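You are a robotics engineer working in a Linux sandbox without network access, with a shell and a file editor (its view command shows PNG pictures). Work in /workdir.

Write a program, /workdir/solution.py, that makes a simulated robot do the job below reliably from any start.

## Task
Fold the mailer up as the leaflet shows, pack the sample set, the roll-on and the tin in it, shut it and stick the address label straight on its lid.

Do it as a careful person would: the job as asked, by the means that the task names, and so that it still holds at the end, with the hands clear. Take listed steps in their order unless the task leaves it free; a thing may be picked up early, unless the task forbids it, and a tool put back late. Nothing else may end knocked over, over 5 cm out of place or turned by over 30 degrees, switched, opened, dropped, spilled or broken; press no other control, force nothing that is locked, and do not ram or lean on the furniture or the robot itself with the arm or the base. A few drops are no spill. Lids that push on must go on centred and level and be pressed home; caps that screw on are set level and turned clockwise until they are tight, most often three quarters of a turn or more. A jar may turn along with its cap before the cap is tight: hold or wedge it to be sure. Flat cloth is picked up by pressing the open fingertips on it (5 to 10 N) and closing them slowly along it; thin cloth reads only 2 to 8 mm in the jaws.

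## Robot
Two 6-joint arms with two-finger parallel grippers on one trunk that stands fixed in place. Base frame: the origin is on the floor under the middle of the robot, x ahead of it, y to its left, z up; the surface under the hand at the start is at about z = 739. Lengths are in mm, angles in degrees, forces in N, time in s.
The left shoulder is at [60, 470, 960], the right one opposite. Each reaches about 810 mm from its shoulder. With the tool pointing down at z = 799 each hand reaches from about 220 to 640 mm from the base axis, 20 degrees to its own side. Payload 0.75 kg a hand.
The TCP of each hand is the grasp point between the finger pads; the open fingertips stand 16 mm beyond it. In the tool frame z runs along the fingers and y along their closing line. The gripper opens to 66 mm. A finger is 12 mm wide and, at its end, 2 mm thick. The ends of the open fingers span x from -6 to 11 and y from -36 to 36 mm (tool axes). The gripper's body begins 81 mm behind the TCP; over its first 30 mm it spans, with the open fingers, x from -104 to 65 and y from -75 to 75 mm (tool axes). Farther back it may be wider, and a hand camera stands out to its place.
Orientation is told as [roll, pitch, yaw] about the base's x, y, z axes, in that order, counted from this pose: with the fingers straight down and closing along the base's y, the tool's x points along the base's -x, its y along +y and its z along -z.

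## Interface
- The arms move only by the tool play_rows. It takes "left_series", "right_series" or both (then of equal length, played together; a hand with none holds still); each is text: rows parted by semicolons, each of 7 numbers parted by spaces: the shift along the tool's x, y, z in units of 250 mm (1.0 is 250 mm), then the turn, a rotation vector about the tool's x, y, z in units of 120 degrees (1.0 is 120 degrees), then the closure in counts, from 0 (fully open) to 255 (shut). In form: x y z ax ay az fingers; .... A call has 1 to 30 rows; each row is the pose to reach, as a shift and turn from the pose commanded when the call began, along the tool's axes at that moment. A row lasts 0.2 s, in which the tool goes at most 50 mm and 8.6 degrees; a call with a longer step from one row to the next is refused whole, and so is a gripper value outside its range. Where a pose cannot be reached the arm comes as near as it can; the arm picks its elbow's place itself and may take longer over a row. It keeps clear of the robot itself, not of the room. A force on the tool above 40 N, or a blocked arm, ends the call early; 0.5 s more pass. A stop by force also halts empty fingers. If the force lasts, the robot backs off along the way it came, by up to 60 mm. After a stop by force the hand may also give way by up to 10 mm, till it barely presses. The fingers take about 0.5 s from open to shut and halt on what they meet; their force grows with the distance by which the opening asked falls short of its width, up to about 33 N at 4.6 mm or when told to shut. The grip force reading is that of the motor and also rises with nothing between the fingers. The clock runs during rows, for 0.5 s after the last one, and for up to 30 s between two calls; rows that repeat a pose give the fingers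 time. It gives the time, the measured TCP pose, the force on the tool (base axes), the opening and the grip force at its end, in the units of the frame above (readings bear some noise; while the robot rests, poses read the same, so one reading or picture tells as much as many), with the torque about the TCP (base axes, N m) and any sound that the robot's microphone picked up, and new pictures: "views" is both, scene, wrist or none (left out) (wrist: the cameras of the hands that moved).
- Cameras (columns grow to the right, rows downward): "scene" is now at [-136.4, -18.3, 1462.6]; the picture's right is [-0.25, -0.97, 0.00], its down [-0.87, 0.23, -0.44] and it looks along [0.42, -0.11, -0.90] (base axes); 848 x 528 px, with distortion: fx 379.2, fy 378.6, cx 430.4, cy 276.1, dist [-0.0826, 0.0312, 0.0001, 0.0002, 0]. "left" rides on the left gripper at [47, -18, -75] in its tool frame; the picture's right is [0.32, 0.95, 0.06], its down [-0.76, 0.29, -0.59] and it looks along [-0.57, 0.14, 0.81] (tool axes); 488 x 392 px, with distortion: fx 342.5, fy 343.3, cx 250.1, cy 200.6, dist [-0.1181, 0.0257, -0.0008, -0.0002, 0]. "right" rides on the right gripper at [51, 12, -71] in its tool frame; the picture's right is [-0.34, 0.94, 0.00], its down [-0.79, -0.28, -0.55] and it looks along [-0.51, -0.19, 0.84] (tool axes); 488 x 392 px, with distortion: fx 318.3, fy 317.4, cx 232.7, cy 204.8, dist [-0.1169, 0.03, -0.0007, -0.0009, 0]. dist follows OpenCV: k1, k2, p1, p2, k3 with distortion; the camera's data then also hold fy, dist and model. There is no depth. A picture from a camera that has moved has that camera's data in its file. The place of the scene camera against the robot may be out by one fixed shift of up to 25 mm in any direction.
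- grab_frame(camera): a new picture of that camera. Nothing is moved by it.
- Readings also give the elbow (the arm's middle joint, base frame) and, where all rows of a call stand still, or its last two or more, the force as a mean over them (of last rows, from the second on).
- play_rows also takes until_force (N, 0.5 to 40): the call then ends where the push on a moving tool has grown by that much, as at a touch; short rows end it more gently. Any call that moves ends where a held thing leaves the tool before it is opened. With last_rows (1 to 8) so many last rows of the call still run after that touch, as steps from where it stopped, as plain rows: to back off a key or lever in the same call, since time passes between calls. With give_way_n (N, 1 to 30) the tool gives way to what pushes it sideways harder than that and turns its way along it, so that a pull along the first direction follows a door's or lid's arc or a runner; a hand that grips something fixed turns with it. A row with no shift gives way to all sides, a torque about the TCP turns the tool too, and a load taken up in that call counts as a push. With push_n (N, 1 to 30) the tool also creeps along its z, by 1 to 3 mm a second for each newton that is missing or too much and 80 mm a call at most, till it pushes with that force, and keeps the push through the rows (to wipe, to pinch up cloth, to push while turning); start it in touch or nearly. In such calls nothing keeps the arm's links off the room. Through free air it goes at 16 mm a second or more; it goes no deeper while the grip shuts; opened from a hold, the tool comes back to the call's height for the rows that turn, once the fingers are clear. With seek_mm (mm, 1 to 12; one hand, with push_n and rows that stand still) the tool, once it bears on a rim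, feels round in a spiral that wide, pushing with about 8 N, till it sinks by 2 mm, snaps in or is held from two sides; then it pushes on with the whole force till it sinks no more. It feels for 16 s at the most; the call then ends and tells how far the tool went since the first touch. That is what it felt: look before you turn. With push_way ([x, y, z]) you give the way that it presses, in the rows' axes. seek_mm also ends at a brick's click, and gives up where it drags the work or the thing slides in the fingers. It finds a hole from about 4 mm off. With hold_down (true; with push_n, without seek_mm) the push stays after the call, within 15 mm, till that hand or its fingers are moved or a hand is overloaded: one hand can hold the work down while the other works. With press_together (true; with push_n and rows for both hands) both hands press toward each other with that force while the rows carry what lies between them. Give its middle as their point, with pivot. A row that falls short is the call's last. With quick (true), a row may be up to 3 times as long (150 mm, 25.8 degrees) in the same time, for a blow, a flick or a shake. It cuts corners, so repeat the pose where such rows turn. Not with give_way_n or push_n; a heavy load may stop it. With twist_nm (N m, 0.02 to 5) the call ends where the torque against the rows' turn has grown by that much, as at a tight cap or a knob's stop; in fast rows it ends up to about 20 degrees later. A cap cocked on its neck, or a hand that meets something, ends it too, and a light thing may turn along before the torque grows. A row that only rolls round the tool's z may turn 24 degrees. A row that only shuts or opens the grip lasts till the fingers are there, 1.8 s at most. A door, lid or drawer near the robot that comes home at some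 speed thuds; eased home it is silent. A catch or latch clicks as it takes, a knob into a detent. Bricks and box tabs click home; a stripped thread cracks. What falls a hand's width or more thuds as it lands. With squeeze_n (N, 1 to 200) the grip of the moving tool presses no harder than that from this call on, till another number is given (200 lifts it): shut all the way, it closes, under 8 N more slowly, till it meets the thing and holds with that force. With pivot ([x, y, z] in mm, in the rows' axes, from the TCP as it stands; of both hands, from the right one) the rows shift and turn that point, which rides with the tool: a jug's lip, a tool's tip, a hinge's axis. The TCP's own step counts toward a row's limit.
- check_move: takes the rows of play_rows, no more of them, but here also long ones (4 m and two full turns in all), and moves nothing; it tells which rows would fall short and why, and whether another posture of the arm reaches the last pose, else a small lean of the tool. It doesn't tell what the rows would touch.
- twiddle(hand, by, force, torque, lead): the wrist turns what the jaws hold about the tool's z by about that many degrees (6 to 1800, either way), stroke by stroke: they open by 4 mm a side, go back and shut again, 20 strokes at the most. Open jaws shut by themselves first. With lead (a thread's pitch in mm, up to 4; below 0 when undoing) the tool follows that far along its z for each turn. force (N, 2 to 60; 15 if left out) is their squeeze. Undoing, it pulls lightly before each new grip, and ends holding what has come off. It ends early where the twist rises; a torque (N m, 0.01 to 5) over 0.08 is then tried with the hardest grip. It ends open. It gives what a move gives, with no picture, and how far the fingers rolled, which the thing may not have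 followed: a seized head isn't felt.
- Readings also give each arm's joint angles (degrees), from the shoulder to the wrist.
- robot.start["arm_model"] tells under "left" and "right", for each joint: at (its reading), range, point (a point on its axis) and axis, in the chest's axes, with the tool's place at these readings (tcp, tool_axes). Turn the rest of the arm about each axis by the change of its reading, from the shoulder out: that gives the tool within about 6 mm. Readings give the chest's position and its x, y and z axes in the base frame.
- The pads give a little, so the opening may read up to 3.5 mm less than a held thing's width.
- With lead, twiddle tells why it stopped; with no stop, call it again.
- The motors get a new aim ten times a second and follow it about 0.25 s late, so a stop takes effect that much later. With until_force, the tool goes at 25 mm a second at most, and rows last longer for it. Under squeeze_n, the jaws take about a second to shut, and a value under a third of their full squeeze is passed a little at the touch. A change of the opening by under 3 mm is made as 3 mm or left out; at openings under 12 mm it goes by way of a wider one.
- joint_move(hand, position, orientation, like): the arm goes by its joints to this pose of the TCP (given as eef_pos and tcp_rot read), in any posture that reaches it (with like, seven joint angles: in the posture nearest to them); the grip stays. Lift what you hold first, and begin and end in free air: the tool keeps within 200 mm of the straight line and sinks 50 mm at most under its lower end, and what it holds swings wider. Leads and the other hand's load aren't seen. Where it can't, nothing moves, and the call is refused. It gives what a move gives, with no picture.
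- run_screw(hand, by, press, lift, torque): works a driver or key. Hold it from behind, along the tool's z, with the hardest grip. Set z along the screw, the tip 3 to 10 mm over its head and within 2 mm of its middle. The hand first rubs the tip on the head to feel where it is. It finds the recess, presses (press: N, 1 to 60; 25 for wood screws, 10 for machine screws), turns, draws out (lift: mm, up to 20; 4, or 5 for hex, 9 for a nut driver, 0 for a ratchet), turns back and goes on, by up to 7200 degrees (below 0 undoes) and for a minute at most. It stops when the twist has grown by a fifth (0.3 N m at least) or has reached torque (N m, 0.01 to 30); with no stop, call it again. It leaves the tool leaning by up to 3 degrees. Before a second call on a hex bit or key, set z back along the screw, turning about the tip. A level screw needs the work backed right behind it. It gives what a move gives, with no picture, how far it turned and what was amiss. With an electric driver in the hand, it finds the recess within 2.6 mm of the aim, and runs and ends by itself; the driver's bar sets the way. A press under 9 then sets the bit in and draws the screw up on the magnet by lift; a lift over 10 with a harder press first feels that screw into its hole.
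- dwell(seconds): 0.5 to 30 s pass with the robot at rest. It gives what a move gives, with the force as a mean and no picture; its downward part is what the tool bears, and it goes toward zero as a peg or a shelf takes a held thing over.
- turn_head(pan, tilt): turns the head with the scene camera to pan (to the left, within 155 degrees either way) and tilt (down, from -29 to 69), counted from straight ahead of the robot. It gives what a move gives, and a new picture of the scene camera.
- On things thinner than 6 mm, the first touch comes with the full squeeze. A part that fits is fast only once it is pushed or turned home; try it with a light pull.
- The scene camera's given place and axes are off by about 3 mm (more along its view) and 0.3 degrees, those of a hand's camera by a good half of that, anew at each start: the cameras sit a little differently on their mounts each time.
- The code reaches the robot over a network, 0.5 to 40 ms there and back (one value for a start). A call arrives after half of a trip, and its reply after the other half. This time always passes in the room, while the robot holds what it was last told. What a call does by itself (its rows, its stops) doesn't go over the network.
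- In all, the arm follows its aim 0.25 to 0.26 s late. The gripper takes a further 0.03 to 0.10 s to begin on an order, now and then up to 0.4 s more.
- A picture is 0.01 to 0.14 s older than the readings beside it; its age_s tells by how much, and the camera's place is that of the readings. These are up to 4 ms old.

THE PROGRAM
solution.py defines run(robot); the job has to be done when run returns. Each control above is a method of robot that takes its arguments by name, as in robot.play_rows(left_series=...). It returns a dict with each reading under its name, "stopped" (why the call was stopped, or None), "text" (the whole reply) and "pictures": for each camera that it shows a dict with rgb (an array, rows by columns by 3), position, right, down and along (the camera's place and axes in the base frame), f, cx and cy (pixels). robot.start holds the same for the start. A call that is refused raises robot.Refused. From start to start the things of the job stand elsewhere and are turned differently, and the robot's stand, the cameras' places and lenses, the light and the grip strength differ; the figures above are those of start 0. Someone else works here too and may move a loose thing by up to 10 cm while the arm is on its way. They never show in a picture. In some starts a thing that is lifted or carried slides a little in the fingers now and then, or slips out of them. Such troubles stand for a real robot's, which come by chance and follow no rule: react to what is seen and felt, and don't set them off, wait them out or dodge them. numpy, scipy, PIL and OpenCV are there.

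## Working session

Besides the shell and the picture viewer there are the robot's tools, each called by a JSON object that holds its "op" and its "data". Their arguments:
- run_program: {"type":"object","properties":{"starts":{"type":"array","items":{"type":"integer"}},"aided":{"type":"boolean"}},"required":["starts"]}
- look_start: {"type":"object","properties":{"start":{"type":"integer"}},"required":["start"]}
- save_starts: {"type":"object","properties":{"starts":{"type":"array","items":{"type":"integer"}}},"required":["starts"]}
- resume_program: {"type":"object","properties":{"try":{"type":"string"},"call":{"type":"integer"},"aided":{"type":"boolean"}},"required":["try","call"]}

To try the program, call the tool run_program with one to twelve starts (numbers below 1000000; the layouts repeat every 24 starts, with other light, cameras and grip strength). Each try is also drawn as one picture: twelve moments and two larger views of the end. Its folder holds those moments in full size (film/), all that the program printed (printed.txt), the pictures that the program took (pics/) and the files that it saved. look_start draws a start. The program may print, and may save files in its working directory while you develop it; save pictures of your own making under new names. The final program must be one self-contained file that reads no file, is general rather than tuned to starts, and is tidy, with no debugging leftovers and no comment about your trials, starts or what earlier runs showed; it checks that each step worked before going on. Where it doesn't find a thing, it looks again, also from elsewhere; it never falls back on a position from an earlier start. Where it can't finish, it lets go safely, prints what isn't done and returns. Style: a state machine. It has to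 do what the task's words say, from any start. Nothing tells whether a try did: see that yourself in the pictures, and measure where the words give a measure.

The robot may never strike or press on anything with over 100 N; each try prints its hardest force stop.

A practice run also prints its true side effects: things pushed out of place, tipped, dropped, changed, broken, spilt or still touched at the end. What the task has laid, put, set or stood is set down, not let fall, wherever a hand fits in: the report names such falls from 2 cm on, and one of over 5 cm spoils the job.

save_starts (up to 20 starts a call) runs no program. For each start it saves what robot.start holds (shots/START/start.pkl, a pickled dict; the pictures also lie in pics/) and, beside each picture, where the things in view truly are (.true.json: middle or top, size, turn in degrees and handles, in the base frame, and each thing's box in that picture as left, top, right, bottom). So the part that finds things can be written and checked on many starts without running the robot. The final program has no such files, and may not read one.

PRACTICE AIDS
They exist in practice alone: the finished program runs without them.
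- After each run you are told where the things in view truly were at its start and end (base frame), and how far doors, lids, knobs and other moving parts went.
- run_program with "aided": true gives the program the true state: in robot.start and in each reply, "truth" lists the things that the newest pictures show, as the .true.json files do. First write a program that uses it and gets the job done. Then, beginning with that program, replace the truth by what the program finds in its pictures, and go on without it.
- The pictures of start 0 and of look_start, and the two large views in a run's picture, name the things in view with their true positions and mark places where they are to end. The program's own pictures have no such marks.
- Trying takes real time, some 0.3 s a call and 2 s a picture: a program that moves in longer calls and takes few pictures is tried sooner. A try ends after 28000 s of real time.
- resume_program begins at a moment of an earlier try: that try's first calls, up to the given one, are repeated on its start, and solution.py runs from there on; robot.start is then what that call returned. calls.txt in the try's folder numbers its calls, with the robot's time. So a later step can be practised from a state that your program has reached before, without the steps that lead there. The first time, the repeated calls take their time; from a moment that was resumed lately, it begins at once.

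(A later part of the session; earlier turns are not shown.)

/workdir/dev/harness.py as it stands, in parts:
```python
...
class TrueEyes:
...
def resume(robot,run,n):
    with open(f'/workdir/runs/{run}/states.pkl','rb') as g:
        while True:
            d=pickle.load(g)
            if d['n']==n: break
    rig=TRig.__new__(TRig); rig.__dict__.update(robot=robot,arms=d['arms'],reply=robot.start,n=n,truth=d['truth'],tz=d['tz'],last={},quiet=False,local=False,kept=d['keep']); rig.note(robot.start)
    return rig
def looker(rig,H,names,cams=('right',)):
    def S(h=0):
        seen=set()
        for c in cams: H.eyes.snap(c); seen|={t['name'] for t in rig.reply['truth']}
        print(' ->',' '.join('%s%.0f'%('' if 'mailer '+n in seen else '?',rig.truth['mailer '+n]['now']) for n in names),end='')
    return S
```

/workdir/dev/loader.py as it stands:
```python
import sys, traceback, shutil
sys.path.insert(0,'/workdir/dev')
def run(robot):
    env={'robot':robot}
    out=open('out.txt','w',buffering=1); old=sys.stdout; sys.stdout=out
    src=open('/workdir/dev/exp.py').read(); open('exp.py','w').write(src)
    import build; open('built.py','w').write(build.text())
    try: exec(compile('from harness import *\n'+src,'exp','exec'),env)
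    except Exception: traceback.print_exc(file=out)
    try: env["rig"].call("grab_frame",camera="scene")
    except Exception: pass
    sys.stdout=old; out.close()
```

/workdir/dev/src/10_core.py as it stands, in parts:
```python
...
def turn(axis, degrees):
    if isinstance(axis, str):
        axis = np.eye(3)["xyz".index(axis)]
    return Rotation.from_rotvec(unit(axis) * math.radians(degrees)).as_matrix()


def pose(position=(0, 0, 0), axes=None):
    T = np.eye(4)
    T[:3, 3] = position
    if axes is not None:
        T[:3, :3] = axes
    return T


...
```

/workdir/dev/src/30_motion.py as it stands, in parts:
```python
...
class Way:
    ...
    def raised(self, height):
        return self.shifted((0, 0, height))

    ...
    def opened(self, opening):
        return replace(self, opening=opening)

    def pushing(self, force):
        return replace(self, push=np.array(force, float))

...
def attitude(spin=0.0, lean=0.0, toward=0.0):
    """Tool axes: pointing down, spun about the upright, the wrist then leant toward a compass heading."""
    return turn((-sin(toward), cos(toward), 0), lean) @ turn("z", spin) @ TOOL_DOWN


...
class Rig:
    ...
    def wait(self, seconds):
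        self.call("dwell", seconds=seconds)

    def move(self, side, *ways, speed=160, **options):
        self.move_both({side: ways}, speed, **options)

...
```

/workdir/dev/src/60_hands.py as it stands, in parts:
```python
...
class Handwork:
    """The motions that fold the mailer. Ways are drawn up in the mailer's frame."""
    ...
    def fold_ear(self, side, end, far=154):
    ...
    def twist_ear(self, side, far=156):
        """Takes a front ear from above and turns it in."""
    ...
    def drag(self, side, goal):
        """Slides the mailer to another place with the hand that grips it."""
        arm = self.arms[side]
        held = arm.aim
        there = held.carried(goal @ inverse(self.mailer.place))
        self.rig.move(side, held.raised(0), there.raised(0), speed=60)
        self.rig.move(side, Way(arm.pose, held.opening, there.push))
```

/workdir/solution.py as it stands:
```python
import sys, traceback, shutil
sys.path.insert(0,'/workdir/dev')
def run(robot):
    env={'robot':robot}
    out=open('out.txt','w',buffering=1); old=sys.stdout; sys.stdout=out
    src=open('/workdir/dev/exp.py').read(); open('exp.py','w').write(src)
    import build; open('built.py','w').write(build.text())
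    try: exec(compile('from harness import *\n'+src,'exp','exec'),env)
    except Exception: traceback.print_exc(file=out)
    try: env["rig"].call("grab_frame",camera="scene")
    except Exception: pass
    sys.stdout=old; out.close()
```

```bash
cd /workdir && cat dev/des.py dev/d1.py dev/clr.py dev/crop.py dev/mont.py; ls runs | tail -5; ls runs/037_start0 runs/037_start0/pics | head -60
```

```text
# search attitudes for clearance and joint room (development only)
from clr import *
from scipy.optimize import minimize
_,RIG,H0=local(); ARM=RIG.arms
def F(**k): return {n:k[short(n)] for n in PANELS if short(n) in k}
def MM(place=(400,20,0),**k): return Mailer(pose((*place[:2],0),turn('z',place[2]))).folded(F(**k))
WALLS=dict(fw=92,bw=92); EARS=dict(fw=90,bw=90,lfe=85,lbe=85,rfe=85,rbe=85); LEFT=dict(EARS,low=90,lwt=90,liw=90); BOX=dict(LEFT,row=90,rwt=90,riw=90)
def clear(h,w,M,other=None,floor=17):
    P=cloud(M); Q=np.vstack([DECK]+([other] if other is not None else [])); p=apply(inverse(w.pose),P); q=apply(inverse(w.pose),Q); o={}
    p=p[(abs(p[:,1])<110)&(p[:,2]<20)]; q=q[(abs(q[:,1])<120)]
    d=lambda x,e:(x@e[:,:3].T+e[:,3]).max(1).min(initial=99)
    for n,(v,e) in PARTS[h].items(): o[n+'/card']=d(p,e); o[n+'/hard']=d(q,e)-8; o[n+'/table']=apply(w.pose,v)[:,2].min()-floor
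    for f in (1,-1):
        e=FI[f][1]; s=(0,f*w.opening/2,0); x=p[p[:,2]<0]-s; o['f%d/card'%f]=d(x[x[:,1]*f>2],e)*2+10; o['f%d/hard'%f]=d(q-s,e)-8
    n=min(o,key=o.get); return o[n],n
def room(h,ways,seeds=((0,50,0),(0,50,120),(0,50,-120),(0,-40,0),(0,-40,120),(0,-40,-120))):
    a=ARM[h]; best=(-999,None,None)
    for s in seeds:
        q=vec(45,35,85,*s); r=30; Q=[]
        for i,w in enumerate(ways):
            q0=q; q,m=a.angles_for(w.pose,q); lo,hi=a.joints.range.T; Q.append(q); r=min(r,(q-lo).min()-m/3,(hi-q).min()-m/3,abs(q[4])-5,(100-abs(q-q0).max()) if i else 99)
            if r<best[0]: break
        if r>best[0]: best=(r,np.array(Q),s)
    return best
def judge(fn,x,places,seeds=None):
    worst=(99,''); tot=0
    for k,pl in enumerate(places):
        for h,seq,other in fn(pl,*x):
            r=room(h,[w for w,_ in seq],*([[seeds[h]]] if seeds else [])); c=[(r[0],h+' joints '+str(pl))]
            if k==0:
                for i,(w,M) in enumerate(seq): v,n=clear(h,w,M,other); c.append((v,f'{h} {n} @{i}'))
            worst=min(worst,*c); tot+=sum(np.exp(-max(v,-200)/5) for v,_ in c)
    return -5*np.log(tot),worst
def search(fn,lo,hi,places,n=120,it=250,seed=0,top=2):
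    rng=np.random.default_rng(seed); lo,hi=vec(*lo),vec(*hi); C=sorted(((judge(fn,x,places[:1])[0],tuple(x)) for x in rng.uniform(lo,hi,(n,len(lo)))),reverse=True)
    for _,x in C[:top]:
        x=np.array(x); seeds={h:tuple(room(h,[w for w,_ in seq])[1][0][3:]) for h,seq,_ in fn(places[0],*x)}; s=judge(fn,x,places,seeds)[0]; sg=.12
        for i in range(it):
            y=np.clip(x+rng.normal(0,sg,len(x))*np.minimum(hi-lo,120)*(rng.random(len(x))<.6),lo,hi); t=judge(fn,y,places,seeds)[0]
            if t>s: x,s=y,t; sg=min(sg*1.4,.25)
            else: sg=max(sg*.95,.02)
        report(fn,x.round(),places)
def report(fn,x,places):
    s,w=judge(fn,x,places); print(iv(x),'soft %.0f worst %.0f %s'%(s,*w))
    for h,seq,o in fn(places[0],*x): r=room(h,[w for w,_ in seq]); print('   ',h,iv(r[1][0]),'>',iv(r[1][-1]),' '.join('%.0f:%s'%clear(h,w,M,o) for w,M in seq))
from des import *
PL=[(400,100,0),(400,0,0)]
def fn(pl,nu,rake,fu,spin,lean,toward):
    M=MM(pl,**dict(fw=85,bw=86,rfe=90,rbe=90,row=90,rwt=60,riw=120,liw=18,lbe=7,lfe=-10))
    near=fingertip_at((nu,-95,45),attitude(180)@turn('y',rake),9).carried(M.place)
    far=fingertip_at((fu,-98,79),attitude(spin,lean,toward)).carried(M.place)
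    return [('right',[(near,M)],None),('left',[(far.withdrawn(60).raised(15),M),(far,M)],hcloud('right',near))]
s=int(sys.argv[1])
search(fn,(-38,-35,0,s-50,45,90),(-10,-5,45,s+50,78,135),PL,n=50,it=150,top=1)
from harness import *
import sim, itertools
from scipy.spatial import ConvexHull
def eq(v): return np.unique(ConvexHull(np.array(v,float)).equations.round(4),axis=0)
PARTS={h:{n:(np.array(v,float),eq(v)) for n,v in sim.hand(s).items()} for h,s in SIDES.items()}
FI={f:(np.array(sim.FING,float)*(1,f,1),eq(np.array(sim.FING)*(1,f,1))) for f in (1,-1)}
def psamp(o,st=6):
    g=np.mgrid[o[:,0].min():o[:,0].max():st*2,o[:,1].min():o[:,1].max():st*2].reshape(2,-1).T
    p=[q for q in g if cv2.pointPolygonTest(o.astype(np.float32),tuple(q),False)>0]
    for a,b in zip(o,np.roll(o,-1,0)): p+=list(np.linspace(a,b,int(np.linalg.norm(b-a)/st)+2))
    return np.column_stack([p,np.full(len(p),1.5)])
PS={n:psamp(p.outline) for n,p in PANELS.items()}
DECK=np.array([(x,y,z) for x,z in ((183,20),(183,45),(183,70),(183,94),(160,94),(130,94),(100,94)) for y in range(-400,400,8)],float)
def cloud(M,names=None,skip=()): return np.vstack([apply(M.frame(n),PS[n]) for n in (names or PANELS) if n not in skip])
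def hcloud(h,w):
    P=[]
    for v,_ in list(PARTS[h].values())+[(FI[f][0]+(0,f*w.opening/2,0),0) for f in (1,-1)]:
        for a,b in itertools.combinations(v,2): P+=list(np.linspace(a,b,5))
    return apply(w.pose,np.unique(np.round(P),axis=0))
def dist(h,w,P,fingers=True,tipfree=0):
    p=apply(inverse(w.pose),P); o={}
    for n,(v,e) in PARTS[h].items(): o[n]=min((p@e[:,:3].T+e[:,3]).max(1).min(),apply(w.pose,v)[:,2].min())
    if fingers:
        for f in (1,-1):
            e=FI[f][1]; q=p[p[:,2]<16-tipfree] if tipfree else p
            if len(q): o['f%d'%f]=((q-(0,f*w.opening/2,0))@e[:,:3].T+e[:,3]).max(1).min()
    n=min(o,key=o.get); return round(o[n]),n
def posture(arm,ways):
    try: q=arm.posture_for(ways)
    except Trouble: return None
    Q=[]
    for w in in_rows({'left':ways},{'left':ways[0]},400,20)['left']: q=arm.angles_for(w.pose,q)[0]; Q.append(q)
    Q=np.array(Q); return iv(Q[0])+' > '+iv(Q[-1])+' |j5|%.0f j2 %.0f'%(abs(Q[:,4]).min(),Q[:,1].max())
# crop.py cols x0 y0 x1 y1 scale names...   (k_ pictures of the newest run, or run=NNN)
import sys,cv2,numpy as np,glob,subprocess
a=sys.argv[1:]; cols=int(a[0]); x0,y0,x1,y1=map(int,a[1:5]); sc=float(a[5]); D=subprocess.check_output('/workdir/dev/last',shell=True,text=True).strip(); ims=[]
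for n in a[6:]:
    if n.startswith('run='): D=glob.glob('/workdir/runs/%s*'%n[4:])[0]; continue
    f=n if '/' in n else min(glob.glob(f'{D}/k_*.png'),key=lambda f:abs(int(f.split('/k_')[1][:3])-int(n)-.1))
    im=cv2.resize(cv2.imread(f)[y0:y1,x0:x1],None,fx=sc,fy=sc,interpolation=cv2.INTER_CUBIC); cv2.putText(im,n[-14:],(3,14),0,.5,(0,255,255)); ims.append(im)
while len(ims)%cols: ims.append(ims[0]*0)
cv2.imwrite('/workdir/pics/m.png',np.vstack([np.hstack(ims[i:i+cols]) for i in range(0,len(ims),cols)]))
import sys, cv2, numpy as np, os
# usage: mont.py cols width files...
cols=int(sys.argv[1]); w=int(sys.argv[2]); ims=[]
for f in sys.argv[3:]:
    crop=None
    if '@' in f: f,c=f.split('@'); crop=[int(x) for x in c.split(',')]
    a=cv2.imread(f)
    if crop is None and os.environ.get('CROP') and a.shape[1]>700: crop=[int(x) for x in os.environ['CROP'].split(',')]
    if crop: a=a[crop[1]:crop[3],crop[0]:crop[2]]
    a=cv2.resize(a,(w,int(a.shape[0]*w/a.shape[1])),interpolation=cv2.INTER_AREA if w<a.shape[1] else cv2.INTER_CUBIC)
    cv2.putText(a,os.path.basename(f)[:-4],(3,14),0,0.5,(0,255,255),1); ims.append(a)
h=max(a.shape[0] for a in ims)
ims=[np.pad(a,((0,h-a.shape[0]),(0,0),(0,0))) for a in ims]
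while len(ims)%cols: ims.append(ims[0]*0)
cv2.imwrite('/workdir/pics/m.png',np.vstack([np.hstack(ims[i:i+cols]) for i in range(0,len(ims),cols)]))
033_start0
034_start0
035_start0
036_start0
037_start0
runs/037_start0:
built.py
calls.txt
exp.py
film
film.png
k_195_scene.pkl
k_195_scene.png
k_197_right.pkl
k_197_right.png
k_199_right.pkl
k_199_right.png
k_201_right.pkl
k_201_right.png
k_204_right.pkl
k_204_right.png
k_206_right.pkl
k_206_right.png
k_208_right.pkl
k_208_right.png
k_210_right.pkl
k_210_right.png
k_212_scene.pkl
k_212_scene.png
k_213_right.pkl
k_213_right.png
k_216_right.pkl
k_216_right.png
k_218_right.pkl
k_218_right.png
k_220_scene.pkl
k_220_scene.png
k_221_right.pkl
k_221_right.png
k_224_right.pkl
k_224_right.png
k_226_right.pkl
k_226_right.png
k_228_right.pkl
k_228_right.png
k_230_right.pkl
k_230_right.png
k_232_right.pkl
k_232_right.png
k_234_right.pkl
k_234_right.png
k_235_scene.pkl
k_235_scene.png
out.txt
pics
printed.txt
solution.py
states.pkl

runs/037_start0/pics:
239_scene.json
239_scene.png
241_right.json
241_right.png
243_right.json
```

View /workdir/start0/pics/000_scene.png

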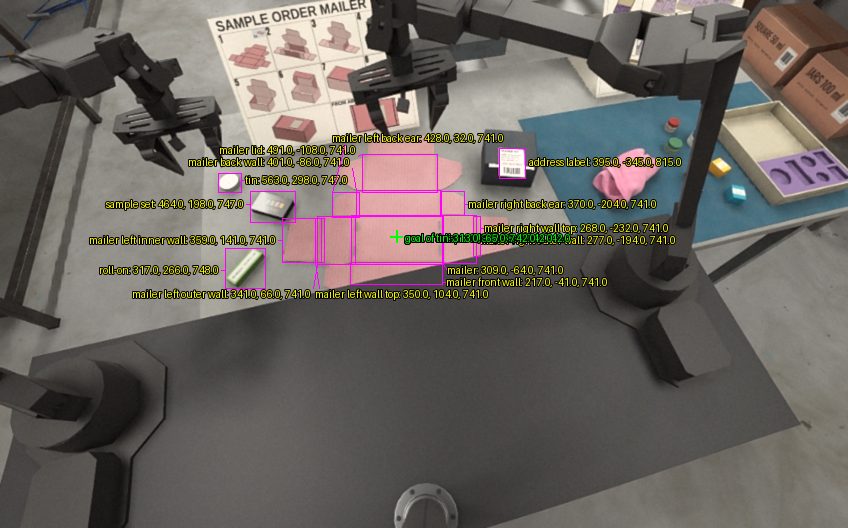

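```bash
cd /workdir && cat runs/037_start0/out.txt | cut -c1-220; tail -20 runs/037_start0/calls.txt | cut -c1-120; cd dev; python3 mont.py 2 640 ../runs/037_start0/k_195_scene.png@200,0,700,330 ../runs/037_start0/k_212_scene.png@200,0,700,330 ../runs/037_start0/k_213_right.png ../runs/037_start0/k_235_scene.png@200,0,700,330
```

```text
196 322s <module>:5 (397 98 5 y-1.0 t3) fw:86 bw:90 low:2 lwt:7 liw:14 lfe:-21 lbe:8 row:90 rwt:68 riw:112 rfe:90 rbe:90 rlw:1 [R lag 2,1,10 F 6,6,-6 o9] -> 90 68 112 86
198 323s <module>:6 (397 98 0 y-1.0 t0) low:1 lbe:7 rwt:76 riw:104 [R lag 0,-3,-11 F -2,-2,15 o9] -> 90 76 104 86
200 324s <module>:6 fw:87 rwt:80 riw:100 {'heard': 'click, click'} [R lag 0,0,-6 F 4,5,17 o9] -> 90 80 100 87
202 325s <module>:7 fw:88 [R lag 0,0,1 F -2,-5,-5 o8]
203 327s <module>:7 (397 98 1 y-1.0 t0) riw:101 -> 90 80 101 88[-28.4 -94.2  50.1]

205 328s <module>:8 lbe:8 [R lag 0,0,0 F 6,8,-4 o9] -> 90 80 101 88
207 329s <module>:9 (397 98 0 y-1.0 t0) lbe:7 [R lag -1,0,-7 F 4,7,16 o9] -> 90 80 101 88
209 330s <module>:10 (398 99 2 y-1.0 t1) bw:91 lwt:8 lbe:8 riw:100 [R lag 1,1,0 F 3,4,-5 o9] -> 90 80 100 88
211 333s leave:56 (398 100 4 y-1.0 t1) bw:90 [L lag 2,0,5 F 4,1,-1 o40] -> 90 80 100 88
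214 337s prepare:52  q 8,-15,128,23,53,85
215 339s <module>:13 low:0 [L lag -1,1,0 F -4,2,2 o0] -> 90 80 100 88
217 340s <module>:13 (400 100 5 y-3.0 t2) fw:89 [L lag 7,2,2 F -3,2,0 o0] -> 90 80 100 89
219 343s leave:56 (400 100 4 y-2.0 t2) [L lag 1,2,3 F -1,-2,-3 o0] -> 90 80 100 89
222 346s prepare:52 (399 100 4 y-2.0 t2) q -14,4,129,-115,-84,-8
223 350s <module>:16 (397 101 5 y-3.0 t5) bw:89 lid:-1 [L lag 2,1,-1 F -4,4,3 o0] -> 90 80 100 89
225 350s <module>:17  [L lag 2,0,3 F -5,4,4 o0] -> 90 80 100 89
227 351s <module>:17  [L lag 2,-1,2 F 3,-1,7 o0] -> 90 80 100 89
229 352s <module>:17  [L lag 2,0,2 F 4,-3,11 o0] -> 90 80 100 89
231 353s <module>:17  [L lag 2,0,2 F 4,0,15 o0] -> 90 80 100 89
233 353s <module>:17  [L lag 2,0,2 F 2,-2,20 o0] -> 90 80 100 89
217 340.1 s play_rows
218 340.1 s grab_frame
219 342.8 s play_rows
220 342.8 s grab_frame
221 342.9 s grab_frame
222 346.4 s joint_move
223 349.8 s play_rows
224 349.8 s grab_frame
225 350.5 s play_rows
226 350.5 s grab_frame
227 351.2 s play_rows
228 351.2 s grab_frame
229 352.0 s play_rows
230 352.0 s grab_frame
231 352.7 s play_rows
232 352.7 s grab_frame
233 353.4 s play_rows
234 353.4 s grab_frame
235 353.4 s grab_frame
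236 353.5 s grab_frame
```

View /workdir/pics/m.png

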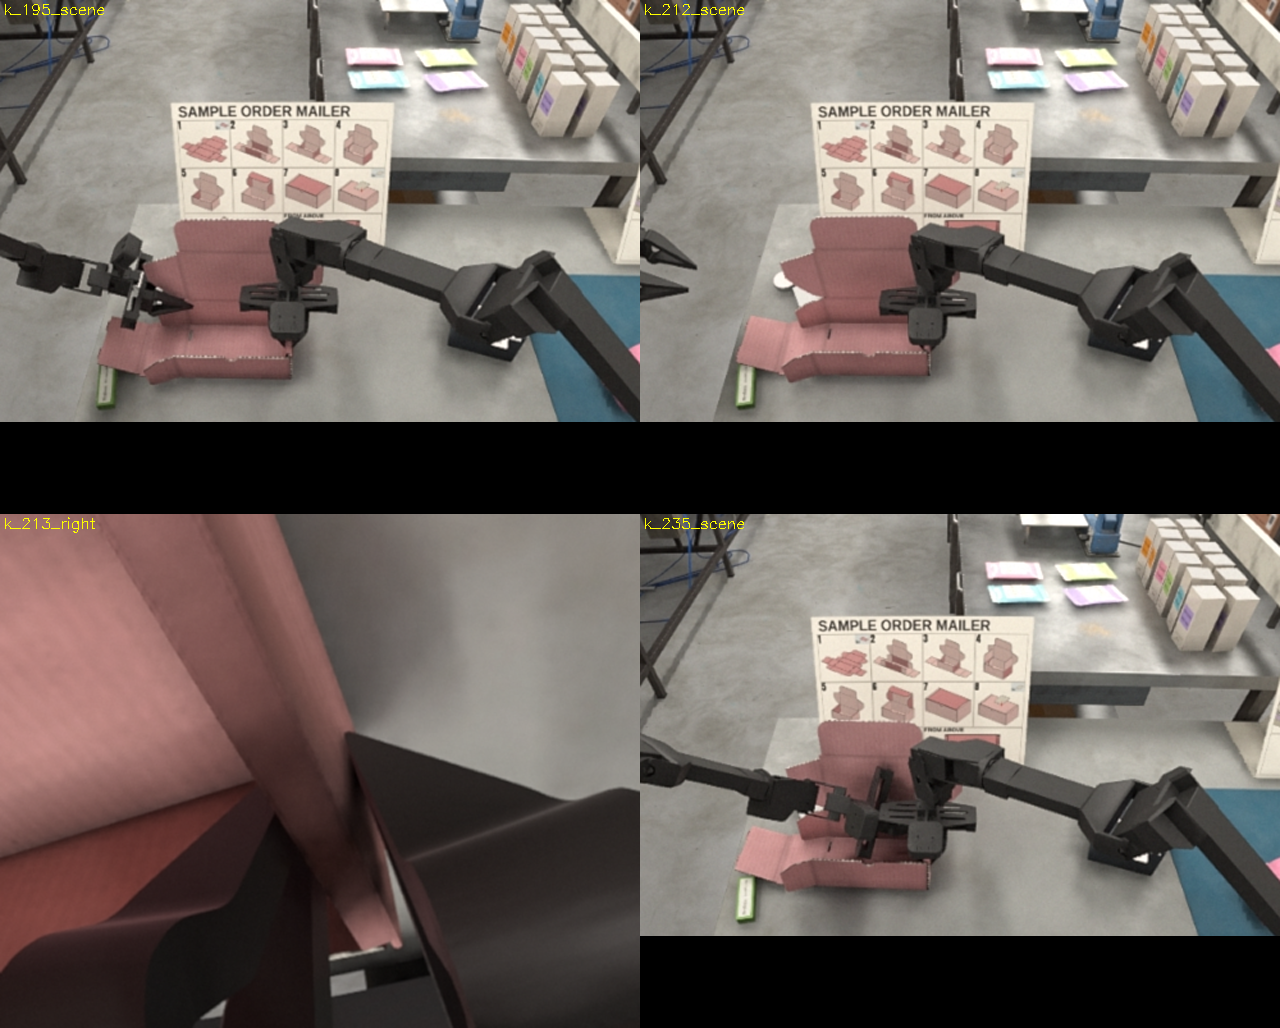

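```bash
cd /workdir && cat > dev/exp.py <<'E'
rig=resume(robot,'037_start0',211); H=Handwork(rig,TrueEyes(rig)); O=H.eyes.observe
S=looker(rig,H,['right outer wall','right wall top','right inner wall','front wall','back wall'])
a=rig.arms['right']; l=rig.arms['left']
w=H.tip((-28,-94,50),attitude(180)@turn('y',-12))
rig.move('right',w,w.opened(30),w.opened(30).raised(5),squeeze_n=200); S(); rig.wait(2); O(); S()
w=H.tip((-28,-94,50),attitude(180)@turn('y',-12))
rig.move('right',w.opened(30),w,w); S(); rig.move('right',w.pushing((0,0,-8))); O()
H.drag('right',pose((400,-50,0))); O(); S()
S=looker(rig,H,['left back ear','left front ear','front wall','back wall'],('left',))
H.fold_ear('left','back'); O(); S()
H.twist_ear('left'); O(); S()
E
cp dev/loader.py solution.py
```

```text
(no output)
```

{"op": "resume_program", "data": {"try": "037_start0", "call": 211, "aided": true}}

```text
start 0: the program ran to its end; ended at 393 s after 29 calls; force stops 0; side effects: wj mailer right side is still touched; wj mailer right inner is still touched; picture: runs/038_start0/film.png
truly, at the start (base frame, mm): mailer middle [309.0, -64.0, 741.0], turned -104.0 degrees; sample set middle [464.0, 198.0, 747.0], turned 57.0 degrees; mailer inside top [313.0, -65.0, 742.0], turned -104.0 degrees; roll-on middle [317.0, 266.0, 748.0], turned -45.0 degrees; tin middle [563.0, 298.0, 747.0], turned 45.0 degrees; address label middle [395.0, -345.0, 815.0], turned -109.0 degrees; mailer left inner wall middle [359.0, 141.0, 741.0], turned to 0.0 degrees (shut 90.0, open 0.0); mailer left wall top middle [350.0, 104.0, 741.0], turned to 0.0 degrees (shut 90.0, open 0.0); mailer back wall middle [401.0, -86.0, 741.0], turned to -0.0 degrees (shut 90.0, open 0.0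); mailer right back ear middle [370.0, -204.0, 741.0], turned to 0.0 degrees (shut 90.0, open 0.0); mailer right outer wall middle [277.0, -194.0, 741.0], turned to -0.0 degrees (shut 90.0, open 0.0); mailer left outer wall middle [341.0, 66.0, 741.0], turned to -0.0 degrees (shut 90.0, open 0.0); mailer right wall top middle [268.0, -232.0, 741.0], turned to 0.0 degrees (shut 90.0, open 0.0); mailer front wall middle [217.0, -41.0, 741.0], turned to 0.0 degrees (shut 90.0, open 0.0); mailer lid middle [491.0, -108.0, 741.0], turned to -0.0 degrees (shut 90.0, open 0.0); mailer left back ear middle [428.0, 32.0, 741.0], turned to 0.0 degrees (shut 90.0, open 0.0)
truly, at the end (base frame, mm): mailer middle [397.0, -37.0, 746.0], turned -89.0 degrees; sample set middle [511.0, 237.0, 747.0], turned 24.0 degrees; mailer inside top [401.0, -37.0, 747.0], turned -89.0 degrees; roll-on middle [315.0, 326.0, 748.0], turned 15.0 degrees; tin middle [563.0, 298.0, 747.0], turned 45.0 degrees; address label middle [395.0, -345.0, 815.0], turned -109.0 degrees; mailer right wall top middle [396.0, -133.0, 817.0], turned to 75.5 degrees (shut 90.0, open 0.0); mailer right inner wall middle [397.0, -129.0, 783.0], turned to 104.4 degrees (shut 90.0, open 0.0); mailer right outer wall middle [397.0, -136.0, 781.0], turned to 89.8 degrees (shut 90.0, open 0.0); mailer right lid wing middle [456.0, -151.0, 874.0], turned to 1.0 degrees (shut 90.0, open 0.0); mailer front wall middle [336.0, -38.0, 780.0], turned to 88.0 degrees (shut 90.0, open 0.0); mailer back wall middle [455.0, -37.0, 783.0], turned to 89.4 degrees (shut 90.0, open 0.0); mailer lid middle [455.0, -37.0, 875.0], turned to -0.4 degrees (shut 90.0, open 0.0); mailer tuck flap middle [455.0, -38.0, 965.0], turned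 to -0.0 degrees (shut 90.0, open 0.0); mailer left lid wing middle [453.0, 76.0, 876.0], turned to 1.0 degrees (shut 90.0, open 0.0); mailer left front ear middle [361.0, 60.0, 781.0], turned to 84.6 degrees (shut 90.0, open 0.0)
truly, parts that move: mailer left inner wall turns from 90 (shut) to 0 (open) degrees: 0 at the start, 0 to 14.1 on the way, 14.1 at the end; mailer left wall top turns from 90 (shut) to 0 (open) degrees: 0 at the start, 0 to 7.5 on the way, 7.5 at the end; mailer back wall turns from 90 (shut) to 0 (open) degrees: -0 at the start, -0 to 90.6 on the way, 89.4 at the end; mailer right back ear turns from 90 (shut) to 0 (open) degrees: 0 at the start, 0 to 90 on the way, 89.6 at the end; mailer right outer wall turns from 90 (shut) to 0 (open) degrees: -0 at the start, -0 to 90.3 on the way, 89.8 at the end; mailer left outer wall turns from 90 (shut) to 0 (open) degrees: -0 at the start, -0 to 2.4 on the way, 0.1 at the end; mailer right wall top turns from 90 (shut) to 0 (open) degrees: 0 at the start, 0 to 80.3 on the way, 75.5 at the end; mailer front wall turns from 90 (shut) to 0 (open) degrees: 0 at the start, 0 to 88.1 on the way, 88 at the end
```

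```bash
cd /workdir && cat $(dev/last)/out.txt | grep -v '^  ' | cut -c1-220
```

```text
213 335s <module>:6 (400 110 0 y0.0 t0) fw:88 bw:90 low:1 lwt:8 liw:14 lfe:-21 lbe:8 row:90 rwt:79 riw:100 rfe:90 rbe:90 rlw:1 [R lag 3,6,15 F 2,4,-3 o30] -> 90 79 100 88 90
215 337s <module>:6  -> 90 79 100 88 90
218 339s <module>:8 (400 113 0 y0.0 t0) riw:101 [R lag 6,4,17 F -5,-7,7 o8] -> 90 79 101 88 90
220 339s <module>:8 (400 114 0 y0.0 t0) [R lag 6,4,17 F -4,-8,16 o8]
222 343s drag:303 (400 -41 2 y1.0 t1) [R lag 3,10,18 F 5,6,3 o8]
223 344s drag:304 (399 -40 4 y0.0 t1) [R lag -1,1,2 F 5,4,-3 o8] -> 90 79 101 88 90
226 345s prepare:52 (399 -39 5 y0.0 t2) q 16,12,109,-126,-81,107
227 348s fold_ear:194 (399 -39 4 y0.0 t2) lbe:17 [L lag -7,0,-5 F -7,3,3 o3]
228 354s fold_ear:195 (398 -41 3 y0.0 t1) bw:89 low:0 lbe:146 rwt:78 riw:102 [L lag 1,2,-1 F -6,6,3 o20]
229 362s fold_ear:196 
230 365s leave:56 (398 -40 2 y0.0 t1) [L lag 1,1,0 F 5,-2,-2 o58] -> ?146 ?-21 88 89
233 370s prepare:52 (398 -40 2 y1.0 t1) q 44,14,89,-8,87,156
234 377s twist_ear:294 (396 -37 4 y1.0 t1) fw:87 lfe:99 lbe:86 rwt:77 riw:103
235 379s twist_ear:294 (399 -35 5 y-3.0 t1) fw:83 lfe:143 rwt:76 [L lag 10,7,1 F 4,-3,-5 o3]
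236 388s twist_ear:295 
237 393s leave:56 (397 -37 5 y1.0 t1) fw:88 riw:104 [L lag -2,2,1 F 4,-4,0 o26] -> ?86 85 88 89
```

```bash
cd /workdir/dev; ls $(./last)/*.png; D=$(./last); python3 mont.py 3 480 $D/k_212_scene.png@250,120,650,330 $D/k_217_right.png $D/k_216_scene.png@250,120,650,330  $D/k_219_right.png $D/k_238_scene.png@250,120,650,330 $D/k_239_left.png
```

```text
/workdir/runs/038_start0/film.png
/workdir/runs/038_start0/k_212_scene.png
/workdir/runs/038_start0/k_214_right.png
/workdir/runs/038_start0/k_216_scene.png
/workdir/runs/038_start0/k_217_right.png
/workdir/runs/038_start0/k_219_right.png
/workdir/runs/038_start0/k_221_scene.png
/workdir/runs/038_start0/k_224_scene.png
/workdir/runs/038_start0/k_225_right.png
/workdir/runs/038_start0/k_231_scene.png
/workdir/runs/038_start0/k_232_left.png
/workdir/runs/038_start0/k_238_scene.png
/workdir/runs/038_start0/k_239_left.png
```

View /workdir/pics/m.png

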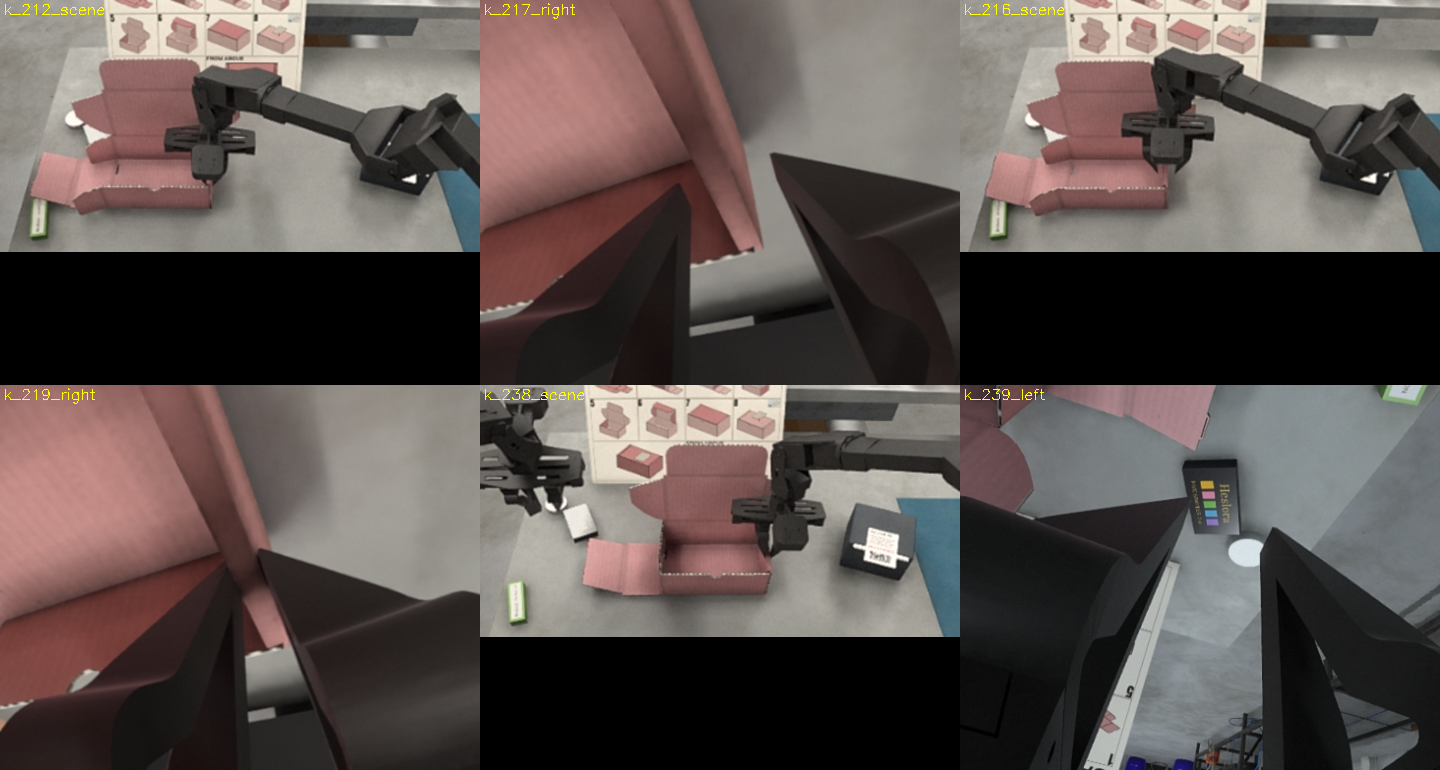

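```bash
cd /workdir; cat runs/036_start0/exp.py; cat runs/036_start0/out.txt | cut -c1-200; cat runs/035_start0/exp.py; cat runs/035_start0/out.txt | cut -c1-200 | head -30
```

```text
rig=resume(robot,'035_start0',157); H=Handwork(rig,TrueEyes(rig)); O=H.eyes.observe
S=looker(rig,H,['right outer wall','right wall top','right inner wall'])
rig.split=1; rig.after=S
H.roll_side('right'); S()

159 296s roll_side:255 (397 99 0 y-1.0 t0) fw:86 bw:90 low:1 lwt:7 liw:14 lfe:-21 lbe:7 row:22 rwt:5 riw:32 rfe:86 rbe:87 rlw:1 [R lag 0,-1,-4 F -3,-1,3 o0]
160 297s roll_side:256  [R lag -1,-1,-4 F 0,-1,-2 o0] -> 22 5 32
162 298s roll_side:256 row:25 rbe:85 [R lag 0,-1,-1 F -4,-4,3 o0] -> 25 5 32
164 300s roll_side:256 row:39 rwt:6 riw:33 rbe:86 [R lag 1,-1,-1 F -4,-2,2 o15] -> 39 6 33
166 301s roll_side:256 row:58 rwt:7 riw:36 rbe:87 [R lag 3,-3,0 F -3,-3,2 o35] -> 58 7 36
168 302s roll_side:256 row:79 rwt:9 riw:45 rfe:88 rbe:89 [R lag 5,-1,1 F -2,-4,5 o56] -> 79 9 45
170 304s roll_side:256 row:89 rwt:10 riw:46 rfe:89 rbe:90 [R lag 4,-1,2 F -3,-4,4 o59] -> 89 10 46
172 305s roll_side:256 row:90 rwt:15 riw:88 rfe:90 [R lag 4,-1,5 F -3,-9,9 o50] -> 90 15 88
174 306s roll_side:256 row:86 rwt:75 riw:59 rfe:89 rbe:89 [R lag 4,-1,-4 F 1,-1,20 o53] -> 86 75 59
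176 307s roll_side:256 riw:58 [R lag 4,-2,-3 F -1,-2,10 o39] -> 86 75 58
178 309s roll_side:256 row:88 rwt:76 riw:69 STOPPED stopped in row 2 (right hand): the held thing left the tool; the commanded pose is now the measured one [R lag 4,-2,-2 F -2,-3,5 o30] -> 88 76 69
180 310s roll_side:256 rwt:74 riw:77 STOPPED stopped in row 2 (right hand): the held thing left the tool; the commanded pose is now the measured one [R lag 4,-2,-1 F 1,1,1 o24] -> 88 74 77
182 312s roll_side:256 (396 98 0 y-1.0 t0) row:89 rwt:72 riw:88 STOPPED stopped in row 2 (right hand): the held thing left the tool; the commanded pose is now the measured one [R lag 3,-3,0 F -1,-1,3 
184 313s roll_side:256 (395 98 0 y-1.0 t0) rwt:74 riw:87 rbe:90 STOPPED stopped in row 2 (right hand): the held thing left the tool; the commanded pose is now the measured one [R lag 2,-2,-1 F -1,-1,0
186 315s roll_side:256 (395 97 0 y-1.0 t0) rwt:79 riw:90 STOPPED stopped in row 2 (right hand): the held thing left the tool; the commanded pose is now the measured one [R lag 3,-3,-1 F 3,3,2 o13] -> 
188 317s roll_side:256 rwt:77 riw:94 rfe:90 STOPPED stopped in row 2 (right hand): the held thing left the tool; the commanded pose is now the measured one [R lag 3,-2,0 F 3,2,0 o11] -> 89 77 94
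190 318s roll_side:256 (396 97 0 y-1.0 t0) row:90 rwt:74 riw:96 [R lag 3,1,2 F -7,-10,1 o12] -> 90 74 96
192 319s roll_side:256 (396 98 0 y-1.0 t0) rwt:73 riw:99 [R lag 3,1,2 F -4,-6,1 o11] -> 90 73 99
194 320s roll_side:257 (395 98 0 y-1.0 t0) rwt:72 riw:100 -> 90 72 100
rig=resume(robot,'033_start0',130); H=Handwork(rig,TrueEyes(rig)); O=H.eyes.observe
S=looker(rig,H,['right outer wall','right wall top','right inner wall']); E=looker(rig,H,['right front ear','right back ear','front wall'])
H.fold_ear('right','back'); O(); E()
H.twist_ear('right'); O(); E()
H.drag('left',pose((400,100,0))); O()
rig.split=3; rig.after=S
H.raise_side('right'); O()
rig.split=2
H.roll_side('right'); S()

132 232s prepare:52 (396 42 0 y-1.0 t0) fw:90 bw:90 lid:-1 lwt:8 liw:14 lfe:-21 lbe:7 rwt:2 riw:18 rfe:-21 q 16,13,107,-125,-82,113
133 235s fold_ear:194  [R lag -5,1,-3 F -2,-1,2 o0]
134 240s fold_ear:195 (396 44 0 y-1.0 t0) low:1 lwt:7 lbe:8 rbe:144 rlw:2 [R lag 3,-5,-2 F -7,-10,3 o20]
135 248s fold_ear:196 (397 44 0 y-1.0 t0) lbe:7
136 251s leave:56 lid:0 rbe:85 [R lag 0,1,-1 F 4,2,-2 o59] -> ?-21 85 90
139 256s prepare:52  q 43,15,88,-5,87,158
140 263s twist_ear:294 (397 44 0 y-1.0 t1) fw:87 rfe:98 rlw:1
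141 266s twist_ear:294 (400 42 0 y1.0 t0) fw:83 lbe:5 rfe:146 [R lag 7,-6,1 F 2,1,-1 o3]
142 274s twist_ear:295 
143 279s leave:56 (398 43 0 y0.0 t0) fw:86 lbe:6 [R lag 1,-1,0 F 4,3,0 o26] -> ?146 85 86
146 281s drag:303 (397 98 1 y-1.0 t1) [L lag -1,-1,1 F 5,-3,-3 o2]
147 282s drag:304 (397 99 0 y0.0 t0) [L lag 0,1,-2 F 1,0,9 o2]
149 286s prepare:52 lbe:7 rfe:86 q 39,2,108,-159,-51,32
150 288s raise_side:242  [R lag -2,-1,1 F 2,1,3 o66]
151 289s raise_side:243 row:3 rwt:4 riw:20 [R lag -1,0,0 F 4,4,-3 o66] -> 3 4 20
153 291s raise_side:243 (397 99 0 y-1.0 t0) row:37 rwt:17 riw:56 [R lag 3,-2,0 F -5,-7,0 o66] -> 37 17 56
155 292s raise_side:243 row:55 riw:64 rbe:87 [R lag 5,-2,2 F -4,-6,2 o66] -> 55 17 64
157 294s raise_side:244 (396 99 0 y-1.0 t0) rwt:5 riw:31 [R lag 0,0,3 F 1,1,-3 o66]
159 296s roll_side:255 row:22 [R lag 0,-2,-3 F -3,-3,3 o0]
160 297s roll_side:256 row:26 riw:32 rbe:85 [R lag 1,0,-1 F -3,-3,2 o0] -> 26 5 32
162 299s roll_side:256 row:59 rwt:7 riw:34 rbe:87 [R lag 4,-2,-1 F -4,-4,2 o35] -> 59 7 34
164 301s roll_side:256 row:90 rwt:10 riw:44 rfe:90 rbe:90 [R lag 5,-1,1 F -2,-5,4 o59] -> 90 10 44
166 302s roll_side:256 row:89 rwt:48 riw:84 rfe:89 [R lag 5,-1,0 F 2,-2,19 o52] -> 88 51 83
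168 304s roll_side:256 row:87 rwt:74 riw:70 rbe:89 STOPPED stopped in row 4 (right hand): the held thing left the tool; the commanded pose is now the measured one [R lag 0,0,0 F -2,-2,5 o29]Traceback 
  File "solution.py", line 8, in run
    try: exec(compile('from harness import *\n'+src,'exp','exec'),env)
         ~~~~^^^^^^^^^^^^^^^^^^^^^^^^^^^^^^^^^^^^^^^^^^^^^^^^^^^^^^^^^
  File "exp", line 10, in <module>
  File "/workdir/dev/src/60_hands.py", line 256, in roll_side
```

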